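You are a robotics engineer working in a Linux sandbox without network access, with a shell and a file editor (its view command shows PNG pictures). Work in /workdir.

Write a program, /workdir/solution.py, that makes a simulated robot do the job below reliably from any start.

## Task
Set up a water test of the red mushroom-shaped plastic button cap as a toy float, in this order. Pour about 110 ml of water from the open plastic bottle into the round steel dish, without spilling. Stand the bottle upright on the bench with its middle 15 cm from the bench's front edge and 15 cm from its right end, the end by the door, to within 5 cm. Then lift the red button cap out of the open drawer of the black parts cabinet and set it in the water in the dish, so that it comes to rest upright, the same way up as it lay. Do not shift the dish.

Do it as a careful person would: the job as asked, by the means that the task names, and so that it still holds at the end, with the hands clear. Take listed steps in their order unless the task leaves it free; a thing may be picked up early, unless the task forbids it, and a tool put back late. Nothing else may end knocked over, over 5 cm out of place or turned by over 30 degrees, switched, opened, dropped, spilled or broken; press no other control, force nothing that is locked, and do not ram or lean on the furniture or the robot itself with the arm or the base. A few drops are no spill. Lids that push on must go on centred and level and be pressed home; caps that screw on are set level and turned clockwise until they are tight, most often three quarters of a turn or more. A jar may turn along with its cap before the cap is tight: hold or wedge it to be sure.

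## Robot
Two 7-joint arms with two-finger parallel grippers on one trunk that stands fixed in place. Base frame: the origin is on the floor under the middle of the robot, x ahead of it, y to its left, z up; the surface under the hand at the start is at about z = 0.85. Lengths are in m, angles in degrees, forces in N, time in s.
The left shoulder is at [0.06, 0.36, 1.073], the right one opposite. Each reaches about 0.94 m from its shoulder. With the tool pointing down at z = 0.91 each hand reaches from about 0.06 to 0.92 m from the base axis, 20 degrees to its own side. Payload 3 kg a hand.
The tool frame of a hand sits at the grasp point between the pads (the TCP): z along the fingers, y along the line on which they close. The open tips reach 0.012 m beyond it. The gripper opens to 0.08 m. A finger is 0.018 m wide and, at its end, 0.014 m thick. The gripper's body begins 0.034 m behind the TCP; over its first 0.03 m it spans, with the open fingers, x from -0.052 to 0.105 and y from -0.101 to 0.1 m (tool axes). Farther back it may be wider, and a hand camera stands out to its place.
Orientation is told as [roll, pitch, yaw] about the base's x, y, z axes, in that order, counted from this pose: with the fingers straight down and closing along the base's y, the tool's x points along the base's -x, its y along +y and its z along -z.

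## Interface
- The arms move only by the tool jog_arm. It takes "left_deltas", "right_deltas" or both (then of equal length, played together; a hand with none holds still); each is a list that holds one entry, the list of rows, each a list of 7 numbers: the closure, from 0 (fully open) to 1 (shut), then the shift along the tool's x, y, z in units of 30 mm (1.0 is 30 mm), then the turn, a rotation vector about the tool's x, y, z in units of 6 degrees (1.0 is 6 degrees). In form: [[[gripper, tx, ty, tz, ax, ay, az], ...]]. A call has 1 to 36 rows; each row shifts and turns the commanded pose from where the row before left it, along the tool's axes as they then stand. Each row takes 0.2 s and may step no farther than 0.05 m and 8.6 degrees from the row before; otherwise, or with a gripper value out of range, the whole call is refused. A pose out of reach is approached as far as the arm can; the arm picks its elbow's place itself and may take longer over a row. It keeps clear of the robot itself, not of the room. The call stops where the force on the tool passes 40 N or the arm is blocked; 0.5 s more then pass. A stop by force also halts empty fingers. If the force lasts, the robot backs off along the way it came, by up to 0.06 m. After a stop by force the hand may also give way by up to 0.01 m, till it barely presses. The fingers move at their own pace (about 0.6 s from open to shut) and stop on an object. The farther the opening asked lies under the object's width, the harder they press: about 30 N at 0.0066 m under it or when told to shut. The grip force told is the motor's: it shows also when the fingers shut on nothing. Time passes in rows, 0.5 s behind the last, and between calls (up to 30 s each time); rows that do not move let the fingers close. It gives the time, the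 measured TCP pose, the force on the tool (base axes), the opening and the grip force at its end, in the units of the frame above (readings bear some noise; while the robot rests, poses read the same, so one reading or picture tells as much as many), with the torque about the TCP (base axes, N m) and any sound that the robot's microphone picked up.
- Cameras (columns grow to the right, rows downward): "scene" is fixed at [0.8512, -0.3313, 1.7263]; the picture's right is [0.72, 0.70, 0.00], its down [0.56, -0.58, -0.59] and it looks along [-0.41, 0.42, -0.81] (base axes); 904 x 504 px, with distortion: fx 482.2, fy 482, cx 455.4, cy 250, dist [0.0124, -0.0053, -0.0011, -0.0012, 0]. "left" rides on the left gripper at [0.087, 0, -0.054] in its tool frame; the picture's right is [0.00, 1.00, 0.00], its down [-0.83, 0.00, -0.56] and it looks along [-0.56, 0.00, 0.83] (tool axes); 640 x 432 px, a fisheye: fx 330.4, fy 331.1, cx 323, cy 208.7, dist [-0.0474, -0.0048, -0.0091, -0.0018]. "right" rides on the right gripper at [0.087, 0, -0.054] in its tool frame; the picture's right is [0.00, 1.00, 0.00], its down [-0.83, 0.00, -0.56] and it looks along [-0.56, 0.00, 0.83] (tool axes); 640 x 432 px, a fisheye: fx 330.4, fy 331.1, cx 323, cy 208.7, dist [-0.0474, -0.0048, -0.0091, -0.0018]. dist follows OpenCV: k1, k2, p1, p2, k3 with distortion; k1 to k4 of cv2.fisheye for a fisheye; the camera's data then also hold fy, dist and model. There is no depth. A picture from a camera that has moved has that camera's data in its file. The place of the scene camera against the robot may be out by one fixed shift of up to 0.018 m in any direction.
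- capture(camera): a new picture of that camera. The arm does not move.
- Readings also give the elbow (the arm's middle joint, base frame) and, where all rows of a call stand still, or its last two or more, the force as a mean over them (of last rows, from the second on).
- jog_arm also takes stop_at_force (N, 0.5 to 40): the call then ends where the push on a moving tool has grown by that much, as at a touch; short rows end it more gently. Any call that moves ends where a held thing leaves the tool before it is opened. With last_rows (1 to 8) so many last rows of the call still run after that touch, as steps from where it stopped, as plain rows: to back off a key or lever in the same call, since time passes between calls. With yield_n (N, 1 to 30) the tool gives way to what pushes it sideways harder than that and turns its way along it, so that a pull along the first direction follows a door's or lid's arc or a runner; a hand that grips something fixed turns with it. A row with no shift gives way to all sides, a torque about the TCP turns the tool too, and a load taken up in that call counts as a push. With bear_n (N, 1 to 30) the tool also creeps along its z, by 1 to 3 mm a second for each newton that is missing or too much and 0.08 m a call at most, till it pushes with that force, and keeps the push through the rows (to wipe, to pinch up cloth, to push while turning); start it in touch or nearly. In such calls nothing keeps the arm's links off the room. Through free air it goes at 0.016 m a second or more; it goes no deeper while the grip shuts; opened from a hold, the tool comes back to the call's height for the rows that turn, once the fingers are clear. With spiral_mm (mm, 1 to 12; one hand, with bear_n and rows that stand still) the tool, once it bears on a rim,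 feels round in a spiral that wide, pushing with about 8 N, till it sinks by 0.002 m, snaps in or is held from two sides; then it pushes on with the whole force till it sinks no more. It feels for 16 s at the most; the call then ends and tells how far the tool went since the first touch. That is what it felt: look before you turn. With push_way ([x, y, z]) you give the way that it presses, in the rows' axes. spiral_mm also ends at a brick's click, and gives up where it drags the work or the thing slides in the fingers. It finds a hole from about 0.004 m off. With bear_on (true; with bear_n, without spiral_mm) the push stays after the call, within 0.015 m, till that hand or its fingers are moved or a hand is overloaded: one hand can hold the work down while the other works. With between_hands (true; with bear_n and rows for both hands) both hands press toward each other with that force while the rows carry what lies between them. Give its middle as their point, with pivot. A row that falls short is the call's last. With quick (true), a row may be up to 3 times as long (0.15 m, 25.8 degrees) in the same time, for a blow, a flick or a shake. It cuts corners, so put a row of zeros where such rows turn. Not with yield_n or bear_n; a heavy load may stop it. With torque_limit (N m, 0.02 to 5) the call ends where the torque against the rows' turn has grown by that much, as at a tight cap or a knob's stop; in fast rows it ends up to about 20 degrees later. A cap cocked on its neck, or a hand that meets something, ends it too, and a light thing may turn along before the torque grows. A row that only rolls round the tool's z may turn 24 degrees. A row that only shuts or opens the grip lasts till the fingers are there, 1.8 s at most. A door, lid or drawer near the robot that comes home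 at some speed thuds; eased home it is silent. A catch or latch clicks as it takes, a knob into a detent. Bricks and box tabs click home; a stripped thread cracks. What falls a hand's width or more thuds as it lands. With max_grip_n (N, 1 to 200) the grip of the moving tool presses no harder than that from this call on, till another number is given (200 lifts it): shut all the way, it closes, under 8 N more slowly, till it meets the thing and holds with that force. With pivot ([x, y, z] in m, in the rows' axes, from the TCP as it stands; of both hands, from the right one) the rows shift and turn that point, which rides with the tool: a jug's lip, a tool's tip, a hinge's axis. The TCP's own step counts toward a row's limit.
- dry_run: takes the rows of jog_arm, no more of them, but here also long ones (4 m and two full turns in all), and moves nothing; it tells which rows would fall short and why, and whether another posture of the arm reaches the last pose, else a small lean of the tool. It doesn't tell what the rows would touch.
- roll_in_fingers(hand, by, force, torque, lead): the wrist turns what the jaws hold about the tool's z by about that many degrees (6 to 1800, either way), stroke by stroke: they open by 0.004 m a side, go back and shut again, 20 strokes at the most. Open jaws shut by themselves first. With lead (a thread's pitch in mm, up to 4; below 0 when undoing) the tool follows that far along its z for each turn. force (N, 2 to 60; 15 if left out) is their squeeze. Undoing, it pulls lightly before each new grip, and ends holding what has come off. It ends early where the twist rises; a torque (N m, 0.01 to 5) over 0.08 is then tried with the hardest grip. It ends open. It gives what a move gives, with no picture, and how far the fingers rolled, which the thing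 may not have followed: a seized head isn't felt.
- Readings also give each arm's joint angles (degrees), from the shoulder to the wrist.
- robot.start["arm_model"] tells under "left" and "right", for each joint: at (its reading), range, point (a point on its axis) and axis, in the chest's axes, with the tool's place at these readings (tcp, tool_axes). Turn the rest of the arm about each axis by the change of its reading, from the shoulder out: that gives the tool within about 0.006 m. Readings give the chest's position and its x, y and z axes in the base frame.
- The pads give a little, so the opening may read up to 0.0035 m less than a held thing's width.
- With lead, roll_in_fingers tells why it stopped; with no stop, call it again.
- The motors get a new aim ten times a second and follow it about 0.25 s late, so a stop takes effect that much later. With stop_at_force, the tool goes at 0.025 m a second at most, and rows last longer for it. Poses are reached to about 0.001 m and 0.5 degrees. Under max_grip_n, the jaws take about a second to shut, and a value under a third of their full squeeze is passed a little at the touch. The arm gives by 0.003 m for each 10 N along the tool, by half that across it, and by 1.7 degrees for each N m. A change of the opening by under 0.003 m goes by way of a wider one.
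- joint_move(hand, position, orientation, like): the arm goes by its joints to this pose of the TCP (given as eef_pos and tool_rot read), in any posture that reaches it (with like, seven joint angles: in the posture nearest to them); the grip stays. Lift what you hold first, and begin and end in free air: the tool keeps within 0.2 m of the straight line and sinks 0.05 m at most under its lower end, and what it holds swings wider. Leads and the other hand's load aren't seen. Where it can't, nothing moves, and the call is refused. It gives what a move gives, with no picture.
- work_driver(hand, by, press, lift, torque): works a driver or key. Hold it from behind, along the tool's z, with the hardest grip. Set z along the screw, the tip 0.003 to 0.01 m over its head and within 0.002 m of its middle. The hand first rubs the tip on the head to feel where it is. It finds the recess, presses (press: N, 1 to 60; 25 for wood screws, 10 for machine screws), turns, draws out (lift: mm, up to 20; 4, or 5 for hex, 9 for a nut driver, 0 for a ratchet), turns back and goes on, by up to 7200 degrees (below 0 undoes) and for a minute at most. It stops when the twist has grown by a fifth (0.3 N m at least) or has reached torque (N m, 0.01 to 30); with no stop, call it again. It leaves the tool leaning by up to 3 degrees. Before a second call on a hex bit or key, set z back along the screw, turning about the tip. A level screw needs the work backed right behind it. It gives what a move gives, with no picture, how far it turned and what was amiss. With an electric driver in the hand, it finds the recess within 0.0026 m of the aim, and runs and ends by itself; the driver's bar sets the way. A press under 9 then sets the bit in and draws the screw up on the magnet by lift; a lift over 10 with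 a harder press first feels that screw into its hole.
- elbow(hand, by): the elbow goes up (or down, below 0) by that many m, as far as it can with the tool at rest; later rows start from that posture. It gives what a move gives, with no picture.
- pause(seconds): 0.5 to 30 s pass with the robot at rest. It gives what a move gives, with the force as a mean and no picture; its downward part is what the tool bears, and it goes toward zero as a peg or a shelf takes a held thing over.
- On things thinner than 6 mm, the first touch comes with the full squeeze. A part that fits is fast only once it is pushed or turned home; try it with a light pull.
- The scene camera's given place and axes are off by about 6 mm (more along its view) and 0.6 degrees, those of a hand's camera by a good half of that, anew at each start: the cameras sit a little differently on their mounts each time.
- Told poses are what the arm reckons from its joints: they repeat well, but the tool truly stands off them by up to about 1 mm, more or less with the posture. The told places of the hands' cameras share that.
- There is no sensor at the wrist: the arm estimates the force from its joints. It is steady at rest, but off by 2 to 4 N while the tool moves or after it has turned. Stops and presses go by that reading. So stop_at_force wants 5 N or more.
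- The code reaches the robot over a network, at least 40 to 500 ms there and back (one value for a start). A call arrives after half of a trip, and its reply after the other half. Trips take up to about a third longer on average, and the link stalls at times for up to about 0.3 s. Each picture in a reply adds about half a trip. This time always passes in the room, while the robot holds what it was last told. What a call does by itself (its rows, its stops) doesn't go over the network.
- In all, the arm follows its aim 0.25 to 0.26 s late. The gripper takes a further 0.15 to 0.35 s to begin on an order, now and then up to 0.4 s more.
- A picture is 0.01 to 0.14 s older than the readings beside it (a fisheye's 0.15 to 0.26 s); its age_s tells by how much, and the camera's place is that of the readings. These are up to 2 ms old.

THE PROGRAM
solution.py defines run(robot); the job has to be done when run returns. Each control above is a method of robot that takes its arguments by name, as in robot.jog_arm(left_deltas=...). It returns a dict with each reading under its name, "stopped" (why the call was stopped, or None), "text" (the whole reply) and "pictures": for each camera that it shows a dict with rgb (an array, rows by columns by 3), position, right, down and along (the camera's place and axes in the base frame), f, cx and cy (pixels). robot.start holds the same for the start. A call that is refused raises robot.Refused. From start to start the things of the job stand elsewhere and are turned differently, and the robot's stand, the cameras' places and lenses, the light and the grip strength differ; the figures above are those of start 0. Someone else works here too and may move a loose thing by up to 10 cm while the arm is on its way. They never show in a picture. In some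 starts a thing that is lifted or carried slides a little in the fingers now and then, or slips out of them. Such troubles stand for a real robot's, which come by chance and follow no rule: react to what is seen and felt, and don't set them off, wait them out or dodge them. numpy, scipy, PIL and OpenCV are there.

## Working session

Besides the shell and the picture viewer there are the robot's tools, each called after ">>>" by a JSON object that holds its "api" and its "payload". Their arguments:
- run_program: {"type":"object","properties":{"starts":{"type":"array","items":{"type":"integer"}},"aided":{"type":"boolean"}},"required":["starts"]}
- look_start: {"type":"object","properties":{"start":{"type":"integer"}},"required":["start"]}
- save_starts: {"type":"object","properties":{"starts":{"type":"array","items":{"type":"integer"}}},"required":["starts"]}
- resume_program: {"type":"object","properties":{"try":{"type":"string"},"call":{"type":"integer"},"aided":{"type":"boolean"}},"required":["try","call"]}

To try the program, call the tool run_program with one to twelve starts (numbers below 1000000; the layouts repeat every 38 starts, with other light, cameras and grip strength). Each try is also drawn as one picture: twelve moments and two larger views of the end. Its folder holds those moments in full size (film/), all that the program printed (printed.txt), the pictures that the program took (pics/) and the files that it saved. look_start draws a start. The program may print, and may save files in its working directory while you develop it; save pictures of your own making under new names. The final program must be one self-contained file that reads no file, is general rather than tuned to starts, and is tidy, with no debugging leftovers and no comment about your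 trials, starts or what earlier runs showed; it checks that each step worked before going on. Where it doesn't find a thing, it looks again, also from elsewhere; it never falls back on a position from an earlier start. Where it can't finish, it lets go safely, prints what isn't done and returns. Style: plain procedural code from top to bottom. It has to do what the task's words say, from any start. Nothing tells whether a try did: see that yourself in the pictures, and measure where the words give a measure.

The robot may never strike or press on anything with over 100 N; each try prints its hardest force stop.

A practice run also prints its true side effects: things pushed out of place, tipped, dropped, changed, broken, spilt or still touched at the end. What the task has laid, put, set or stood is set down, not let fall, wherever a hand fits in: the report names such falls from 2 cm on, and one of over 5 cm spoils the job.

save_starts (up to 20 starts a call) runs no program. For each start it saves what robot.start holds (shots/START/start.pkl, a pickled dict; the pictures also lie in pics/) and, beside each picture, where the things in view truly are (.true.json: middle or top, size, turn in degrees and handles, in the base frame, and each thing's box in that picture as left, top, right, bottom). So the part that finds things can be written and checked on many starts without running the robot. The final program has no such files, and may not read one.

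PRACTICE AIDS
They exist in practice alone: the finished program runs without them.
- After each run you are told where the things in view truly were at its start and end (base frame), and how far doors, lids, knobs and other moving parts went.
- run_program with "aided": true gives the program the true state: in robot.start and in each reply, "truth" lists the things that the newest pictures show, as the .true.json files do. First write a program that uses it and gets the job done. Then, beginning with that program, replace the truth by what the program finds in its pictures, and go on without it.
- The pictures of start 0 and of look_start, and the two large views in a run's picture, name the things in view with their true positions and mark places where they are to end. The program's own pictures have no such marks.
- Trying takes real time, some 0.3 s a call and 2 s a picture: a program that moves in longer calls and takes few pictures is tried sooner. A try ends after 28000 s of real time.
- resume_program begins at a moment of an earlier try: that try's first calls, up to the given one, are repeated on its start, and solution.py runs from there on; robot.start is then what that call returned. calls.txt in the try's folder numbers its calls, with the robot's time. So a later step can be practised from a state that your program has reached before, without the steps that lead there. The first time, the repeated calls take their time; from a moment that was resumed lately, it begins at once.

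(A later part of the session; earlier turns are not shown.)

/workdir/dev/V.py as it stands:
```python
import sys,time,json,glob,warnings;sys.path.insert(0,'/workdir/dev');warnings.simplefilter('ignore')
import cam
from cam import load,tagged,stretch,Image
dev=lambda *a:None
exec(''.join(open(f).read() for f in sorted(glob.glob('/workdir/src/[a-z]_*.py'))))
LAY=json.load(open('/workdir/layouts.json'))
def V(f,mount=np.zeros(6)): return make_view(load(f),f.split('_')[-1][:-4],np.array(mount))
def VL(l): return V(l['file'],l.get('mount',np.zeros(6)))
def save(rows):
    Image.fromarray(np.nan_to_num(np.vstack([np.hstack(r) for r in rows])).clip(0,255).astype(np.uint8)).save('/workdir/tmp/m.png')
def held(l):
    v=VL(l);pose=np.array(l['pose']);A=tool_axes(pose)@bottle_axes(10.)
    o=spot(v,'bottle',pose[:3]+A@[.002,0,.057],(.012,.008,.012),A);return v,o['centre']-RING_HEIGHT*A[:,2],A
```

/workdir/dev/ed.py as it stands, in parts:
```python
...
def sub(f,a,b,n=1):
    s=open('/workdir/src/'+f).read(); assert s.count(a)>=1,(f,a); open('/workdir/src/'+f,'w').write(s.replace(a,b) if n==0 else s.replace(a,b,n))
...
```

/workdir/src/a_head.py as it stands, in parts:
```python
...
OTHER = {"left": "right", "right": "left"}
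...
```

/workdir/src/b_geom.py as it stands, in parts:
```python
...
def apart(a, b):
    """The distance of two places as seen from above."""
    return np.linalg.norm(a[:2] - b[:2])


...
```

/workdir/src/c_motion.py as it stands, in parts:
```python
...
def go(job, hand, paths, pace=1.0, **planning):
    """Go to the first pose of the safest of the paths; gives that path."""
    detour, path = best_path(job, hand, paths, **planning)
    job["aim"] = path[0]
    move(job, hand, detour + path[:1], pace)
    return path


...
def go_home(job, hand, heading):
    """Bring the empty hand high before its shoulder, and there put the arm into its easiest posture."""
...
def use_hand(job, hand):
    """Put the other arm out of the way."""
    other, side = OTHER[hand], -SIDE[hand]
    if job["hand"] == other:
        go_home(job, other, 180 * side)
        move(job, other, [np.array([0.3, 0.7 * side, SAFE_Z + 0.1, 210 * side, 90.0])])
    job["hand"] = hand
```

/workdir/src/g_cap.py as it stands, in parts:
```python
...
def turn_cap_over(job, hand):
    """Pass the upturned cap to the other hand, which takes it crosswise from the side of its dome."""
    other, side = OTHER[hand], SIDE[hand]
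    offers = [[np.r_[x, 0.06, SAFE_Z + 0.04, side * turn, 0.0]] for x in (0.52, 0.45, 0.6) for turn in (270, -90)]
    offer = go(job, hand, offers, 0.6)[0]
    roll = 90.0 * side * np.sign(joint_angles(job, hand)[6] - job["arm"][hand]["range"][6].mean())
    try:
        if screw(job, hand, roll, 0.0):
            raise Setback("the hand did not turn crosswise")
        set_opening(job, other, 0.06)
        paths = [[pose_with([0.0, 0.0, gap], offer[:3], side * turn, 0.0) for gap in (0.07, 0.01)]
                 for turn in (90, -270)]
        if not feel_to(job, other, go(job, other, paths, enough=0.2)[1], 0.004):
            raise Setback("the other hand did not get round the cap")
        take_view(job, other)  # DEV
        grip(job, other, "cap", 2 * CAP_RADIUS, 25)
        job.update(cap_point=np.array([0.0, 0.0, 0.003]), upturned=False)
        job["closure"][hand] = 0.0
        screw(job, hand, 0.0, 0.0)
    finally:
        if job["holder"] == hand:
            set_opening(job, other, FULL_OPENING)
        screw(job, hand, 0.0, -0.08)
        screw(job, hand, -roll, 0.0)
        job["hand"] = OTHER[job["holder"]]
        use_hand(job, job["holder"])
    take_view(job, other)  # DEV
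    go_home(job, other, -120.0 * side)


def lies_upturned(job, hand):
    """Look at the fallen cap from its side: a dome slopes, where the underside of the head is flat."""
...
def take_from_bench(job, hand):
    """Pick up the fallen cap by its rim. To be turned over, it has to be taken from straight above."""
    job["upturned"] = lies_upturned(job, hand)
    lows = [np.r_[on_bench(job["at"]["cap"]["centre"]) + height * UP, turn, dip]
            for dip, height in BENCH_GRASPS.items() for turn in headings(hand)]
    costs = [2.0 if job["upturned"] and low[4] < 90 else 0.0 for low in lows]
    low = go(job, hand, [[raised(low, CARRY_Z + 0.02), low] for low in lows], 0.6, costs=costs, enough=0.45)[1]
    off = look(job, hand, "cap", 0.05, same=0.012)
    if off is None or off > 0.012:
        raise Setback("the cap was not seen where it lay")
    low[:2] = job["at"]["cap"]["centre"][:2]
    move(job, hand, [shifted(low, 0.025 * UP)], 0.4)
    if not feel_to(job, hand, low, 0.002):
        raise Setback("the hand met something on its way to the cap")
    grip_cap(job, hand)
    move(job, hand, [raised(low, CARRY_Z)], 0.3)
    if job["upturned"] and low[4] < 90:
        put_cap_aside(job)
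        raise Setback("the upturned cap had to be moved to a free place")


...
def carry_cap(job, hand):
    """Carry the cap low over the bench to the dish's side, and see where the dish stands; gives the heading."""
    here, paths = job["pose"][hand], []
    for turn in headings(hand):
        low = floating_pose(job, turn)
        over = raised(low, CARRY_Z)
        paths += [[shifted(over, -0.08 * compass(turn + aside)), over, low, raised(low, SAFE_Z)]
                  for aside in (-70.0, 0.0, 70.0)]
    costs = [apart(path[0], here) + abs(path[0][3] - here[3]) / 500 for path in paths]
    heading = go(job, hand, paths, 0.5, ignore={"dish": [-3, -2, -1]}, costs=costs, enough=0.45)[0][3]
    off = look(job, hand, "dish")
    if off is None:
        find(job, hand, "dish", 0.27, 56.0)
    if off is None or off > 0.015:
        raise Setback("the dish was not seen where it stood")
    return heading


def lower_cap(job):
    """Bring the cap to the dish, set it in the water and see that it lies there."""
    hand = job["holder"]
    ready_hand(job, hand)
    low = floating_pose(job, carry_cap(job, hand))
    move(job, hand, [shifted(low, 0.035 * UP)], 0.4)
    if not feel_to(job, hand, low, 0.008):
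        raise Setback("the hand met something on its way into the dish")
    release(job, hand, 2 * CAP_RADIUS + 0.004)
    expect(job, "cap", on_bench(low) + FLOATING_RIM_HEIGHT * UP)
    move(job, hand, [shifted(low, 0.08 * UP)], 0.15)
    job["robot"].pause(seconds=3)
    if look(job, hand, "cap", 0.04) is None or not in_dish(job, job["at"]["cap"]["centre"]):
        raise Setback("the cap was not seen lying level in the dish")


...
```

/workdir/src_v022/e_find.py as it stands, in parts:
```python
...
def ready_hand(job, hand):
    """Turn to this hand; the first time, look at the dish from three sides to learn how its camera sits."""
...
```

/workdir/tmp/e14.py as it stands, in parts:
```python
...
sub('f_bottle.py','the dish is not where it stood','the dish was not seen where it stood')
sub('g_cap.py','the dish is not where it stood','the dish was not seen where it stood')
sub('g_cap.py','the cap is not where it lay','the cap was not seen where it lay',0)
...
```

View /workdir/runs/026_start67/film.png

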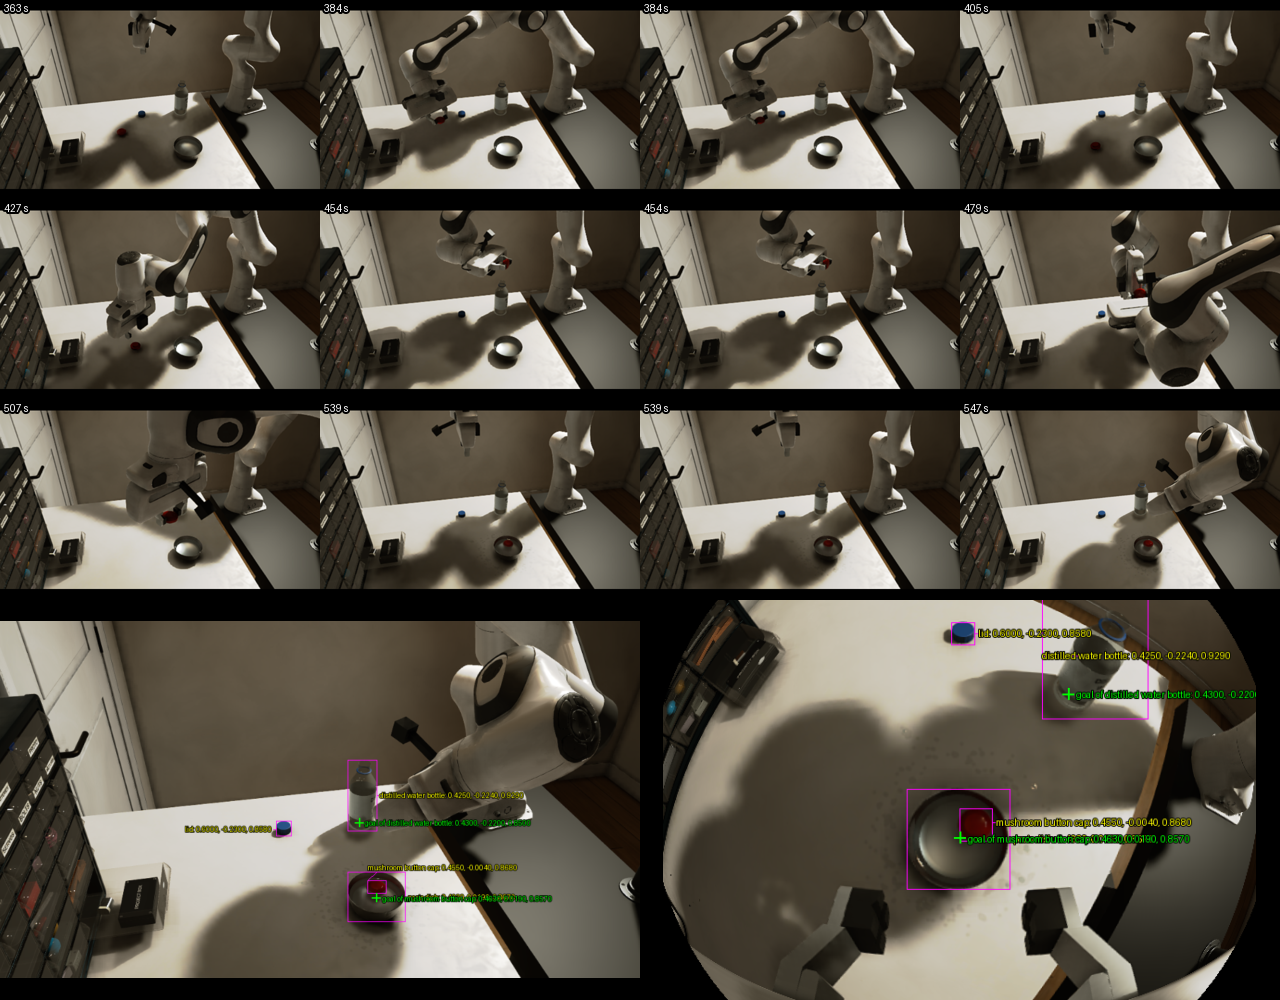

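```bash
cd /workdir && grep -c . tmp/fake1.txt; grep -v '\[\] 0' tmp/fake1.txt | grep -v "\['Setback: the cap slipped out of the fingers.'\] 1" | cut -c1-250; echo; grep -v '\[\] 0' tmp/fake2.txt | cut -c1-250; sed -n 40,200p dev/fake.py
```

```text
2
76 runs, mean time 208.46052631578948

(1, 'flip', 0) 355 (0.002, 'screw') (17.0, 4, 'put_bottle') (0.31, 'turn_cap_over') ['Setback: the right arm has no safe way to go.'] 1
(4, 'flip', 0) 361 (0.002, 'screw') (16.0, 7, 'go_home') (0.31, 'turn_cap_over') ['Setback: the right arm has no safe way to go.'] 1
(9, 'flip', 0) 348 (0.002, 'screw') (15.0, 4, 'put_bottle') (0.31, 'turn_cap_over') ['Setback: the upturned cap had to be moved to a free place.'] 1
(11, 'flip', 0) 380 (0.002, 'screw') (15.0, 4, 'lies_upturned') (0.31, 'turn_cap_over') ['Setback: the upturned cap had to be moved to a free place.'] 1
(16, 'flip', 0) 344 (0.002, 'screw') (17.0, 4, 'put_bottle') (0.31, 'turn_cap_over') ['Setback: the right arm has no safe way to go.'] 1
(17, 'flip', 0) 333 (0.002, 'screw') (23.0, 7, 'find') (0.31, 'turn_cap_over') ['Setback: the left arm has no safe way to go.'] 1
(19, 'flip', 0) 333 (0.002, 'screw') (21.0, 7, 'find') (0.31, 'turn_cap_over') ['Setback: the left arm has no safe way to go.'] 1
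(21, 'flip', 0) 348 (0.002, 'screw') (17.0, 4, 'put_bottle') (0.31, 'turn_cap_over') ['Setback: the right arm has no safe way to go.'] 1
(27, 'flip', 0) 354 (0.002, 'screw') (17.0, 4, 'carry_cap') (0.31, 'turn_cap_over') ['Setback: the upturned cap had to be moved to a free place.'] 1
(34, 'flip', 0) 337 (0.002, 'screw') (18.0, 4, 'find') (0.31, 'turn_cap_over') ['Setback: the left arm has no safe way to go.'] 1
(35, 'flip', 0) 331 (0.002, 'screw') (24.0, 7, 'find') (0.31, 'turn_cap_over') ['Setback: the left arm has no safe way to go.'] 1
38 runs, mean time 303.8157894736842
    def joint_move(s,hand,position,orientation,like):
        s.q[hand]=np.array(like)[None]
        for i in range(5): s.ik(hand,np.array(position),Rotation.from_euler('xyz',orientation,degrees=True).as_matrix()@np.diag([-1.,1,-1]))
        return s.rep(hand)
    def pause(s,seconds): s.t+=seconds
def dev(*a):
    if VERB: print(*a)
    if a[0]=='  plan' and a[2]<ST['r'][0]: ST['r']=(a[2],sys._getframe(3).f_code.co_name)
def dev_jog(job,h,p):
    if VERB>1: print('   jog',h[0],job['pose'][h],joint_angles(job,h).round())
def take_view(job,hand): return None
def bench_edge(v,o,s,a): return (TRUE['cap'][0]-.597-o[0]) if a is LEVEL else (TRUE['cap'][1]-.341-o[1])
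def guess_place(job,v,t): expect(job,t,TRUE[t].copy())
def look(job,hand,thing,span=.13,same=0):
    if MOVE.get(thing) is not None:
        MOVE[thing][0]-=1
        if MOVE[thing][0]==0: TRUE[thing]=TRUE[thing]+MOVE[thing][1]
    if thing=='bottle' and sys._getframe(1).f_code.co_name=='put_bottle' or thing=='cap' and sys._getframe(1).f_code.co_name=='lower_cap': TRUE[thing]=job['at'][thing]['centre']
    off=apart(job['at'][thing]['centre'],TRUE[thing]);expect(job,thing,TRUE[thing].copy());return off
def see_held_bottle(job): return None,None,None
def shoulder_slope(*a): return .2 if TRUE.get('flip') else .8
def measure_water(job): return 200. if job["water"][1]==235 else job["water"][0]+50
_att=attempt
_tco=turn_cap_over
def turn_cap_over(job,hand):
    _tco(job,hand);TRUE['flip']=False
_pca=put_cap_aside
def put_cap_aside(job):
    _pca(job);TRUE['cap']=job['at']['cap']['centre']
def attempt(job,step):
    global JOB;JOB=job
    if step is float_cap and TRUE.get('fallen') is not None:
        job['cap_dip']=50;TRUE['cap']=TRUE['fallen'];expect(job,'cap',TRUE['cap'])
    return _att(job,step)
def one(a,verb=0):
    global TRUE,MOVE,ST,VERB,print
    n,mode,seed=a;VERB=verb;rng=np.random.default_rng(n*100+seed)
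    TRUE={k:np.r_[v,BENCH_Z+CIRCLES[k]['height']] for k,v in LAY[str(n)].items()};MOVE={};ST=dict(c=(9,),sl=(99,),r=(9,))
    corner=TRUE['cap']-[.597,.341,0];goal=corner+.15
    if mode in('bottle','dish'):
        while 1:
            d=compass(rng.uniform(0,360))*rng.uniform(.05,.1);p=TRUE[mode]+d
            if (p-corner)[:2].min()>.06 and apart(p,TRUE['dish' if mode=='bottle' else 'bottle'])>.1 and min(gap_to_box(p*[1,1,0]+.9*UP,*(TRUE['cap']+c)) for c in FURNITURE.values())>.05: break
        MOVE[mode]=[rng.integers(1,4 if mode=='bottle' else 6),d]
    if mode in('fall','flip'):
        while 1:
            p=TRUE['cap']+(TRUE['dish']-TRUE['cap'])*rng.uniform(.1,.95)+rng.normal(0,.03,3);p[2]=.862
            if apart(p,TRUE['dish'])>.068 and apart(p,goal)>.05 and p[0]<TRUE['cap'][0]-.07: break
        TRUE['fallen']=p;TRUE['flip']=mode=='flip'
    import io,contextlib;b=io.StringIO();F=Fake(n)
    with contextlib.redirect_stdout(sys.stdout if verb else b): run(F)
    out=[l for l in b.getvalue().split('\n') if l and not l.startswith(('Poured','Done'))]
    return a,round(F.t),{k:(float(v[0]),*v[1:]) for k,v in ST.items()},out
if __name__=='__main__':
    if sys.argv[1]=='v': print(one((int(sys.argv[2]),sys.argv[3],int(sys.argv[4])),int(sys.argv[5])))
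    else:
        import multiprocessing as mp
        R=mp.Pool().map(one,[(n,m,s) for m in sys.argv[1].split(',') for s in range(int(sys.argv[2])) for n in range(38)],1)
        for a,t,st,out in R:
            out=[o for o in out if 'where it stood' not in o]
            if out or st['c'][0]<.008 or st['sl'][0]<6 or st['r'][0]<.4: print(a,t,*st.values(),sorted(set(out)),len(out))
        print(len(R),'runs, mean time',np.mean([r[1] for r in R]))
```

```bash
cd /workdir && cat dev/ed.py && cat > tmp/e15.py <<'E'
exec(open('/workdir/dev/ed.py').read())
sub('g_cap.py','''    job["upturned"] = lies_upturned(job, hand)
''','''    job["upturned"] = lies_upturned(job, hand)
    if job["upturned"] and OTHER[hand] not in job["calibrated"]:
        ready_hand(job, OTHER[hand])
        use_hand(job, hand)
        go_home(job, hand, 0.0)
''')
sub('g_cap.py','''    ready_hand(job, hand)
    low = floating_pose''','''    low = floating_pose''')
sub('g_cap.py','''    offer = go(job, hand, offers, 0.6)[0]
''','''    costs = [float(apart(offer, job["at"]["dish"]["centre"]) < 0.09) for offer, in offers]
    offer = go(job, hand, offers, 0.6, costs=costs)[0]
''')
E
python3 tmp/e15.py && ./mk && timeout 560 python3 dev/fake.py flip 1 | grep -v "(0.31, 'turn_cap_over') \[\] 0" | cut -c1-250
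```

```text
import re
def sub(f,a,b,n=1):
    s=open('/workdir/src/'+f).read(); assert s.count(a)>=1,(f,a); open('/workdir/src/'+f,'w').write(s.replace(a,b) if n==0 else s.replace(a,b,n))
def func(f,name,new):
    s=open('/workdir/src/'+f).read(); m=re.search(r'^def '+name+r'\(.*?(?=^\n\n|\Z)',s,re.S|re.M); assert m,name
    open('/workdir/src/'+f,'w').write(s[:m.start()]+new.strip('\n')+'\n'+s[m.end():])
1231 solution.py
(1, 'flip', 0) 355 (0.002, 'screw') (17.0, 4, 'put_bottle') (0.31, 'turn_cap_over') ['Setback: the right arm has no safe way to go.'] 1
(4, 'flip', 0) 361 (0.002, 'screw') (16.0, 7, 'go_home') (0.31, 'turn_cap_over') ['Setback: the right arm has no safe way to go.'] 1
(9, 'flip', 0) 379 (0.002, 'screw') (15.0, 4, 'put_bottle') (0.31, 'turn_cap_over') ['Setback: the upturned cap had to be moved to a free place.'] 1
(11, 'flip', 0) 373 (0.002, 'screw') (15.0, 4, 'lies_upturned') (0.31, 'turn_cap_over') ['Setback: the upturned cap had to be moved to a free place.'] 1
(16, 'flip', 0) 344 (0.002, 'screw') (17.0, 4, 'put_bottle') (0.31, 'turn_cap_over') ['Setback: the right arm has no safe way to go.'] 1
(17, 'flip', 0) 364 (0.002, 'screw') (23.0, 7, 'find') (0.31, 'turn_cap_over') ['Setback: the left arm has no safe way to go.'] 1
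(19, 'flip', 0) 372 (0.002, 'screw') (21.0, 7, 'find') (0.31, 'turn_cap_over') ['Setback: the left arm has no safe way to go.'] 1
(21, 'flip', 0) 348 (0.002, 'screw') (17.0, 4, 'put_bottle') (0.31, 'turn_cap_over') ['Setback: the right arm has no safe way to go.'] 1
(27, 'flip', 0) 357 (0.002, 'screw') (18.0, 4, 'find') (0.31, 'turn_cap_over') ['Setback: the upturned cap had to be moved to a free place.'] 1
(34, 'flip', 0) 359 (0.002, 'screw') (22.0, 7, 'find') (0.31, 'turn_cap_over') ['Setback: the left arm has no safe way to go.'] 1
(35, 'flip', 0) 363 (0.002, 'screw') (24.0, 7, 'find') (0.31, 'turn_cap_over') ['Setback: the left arm has no safe way to go.'] 1
38 runs, mean time 326.5263157894737
```

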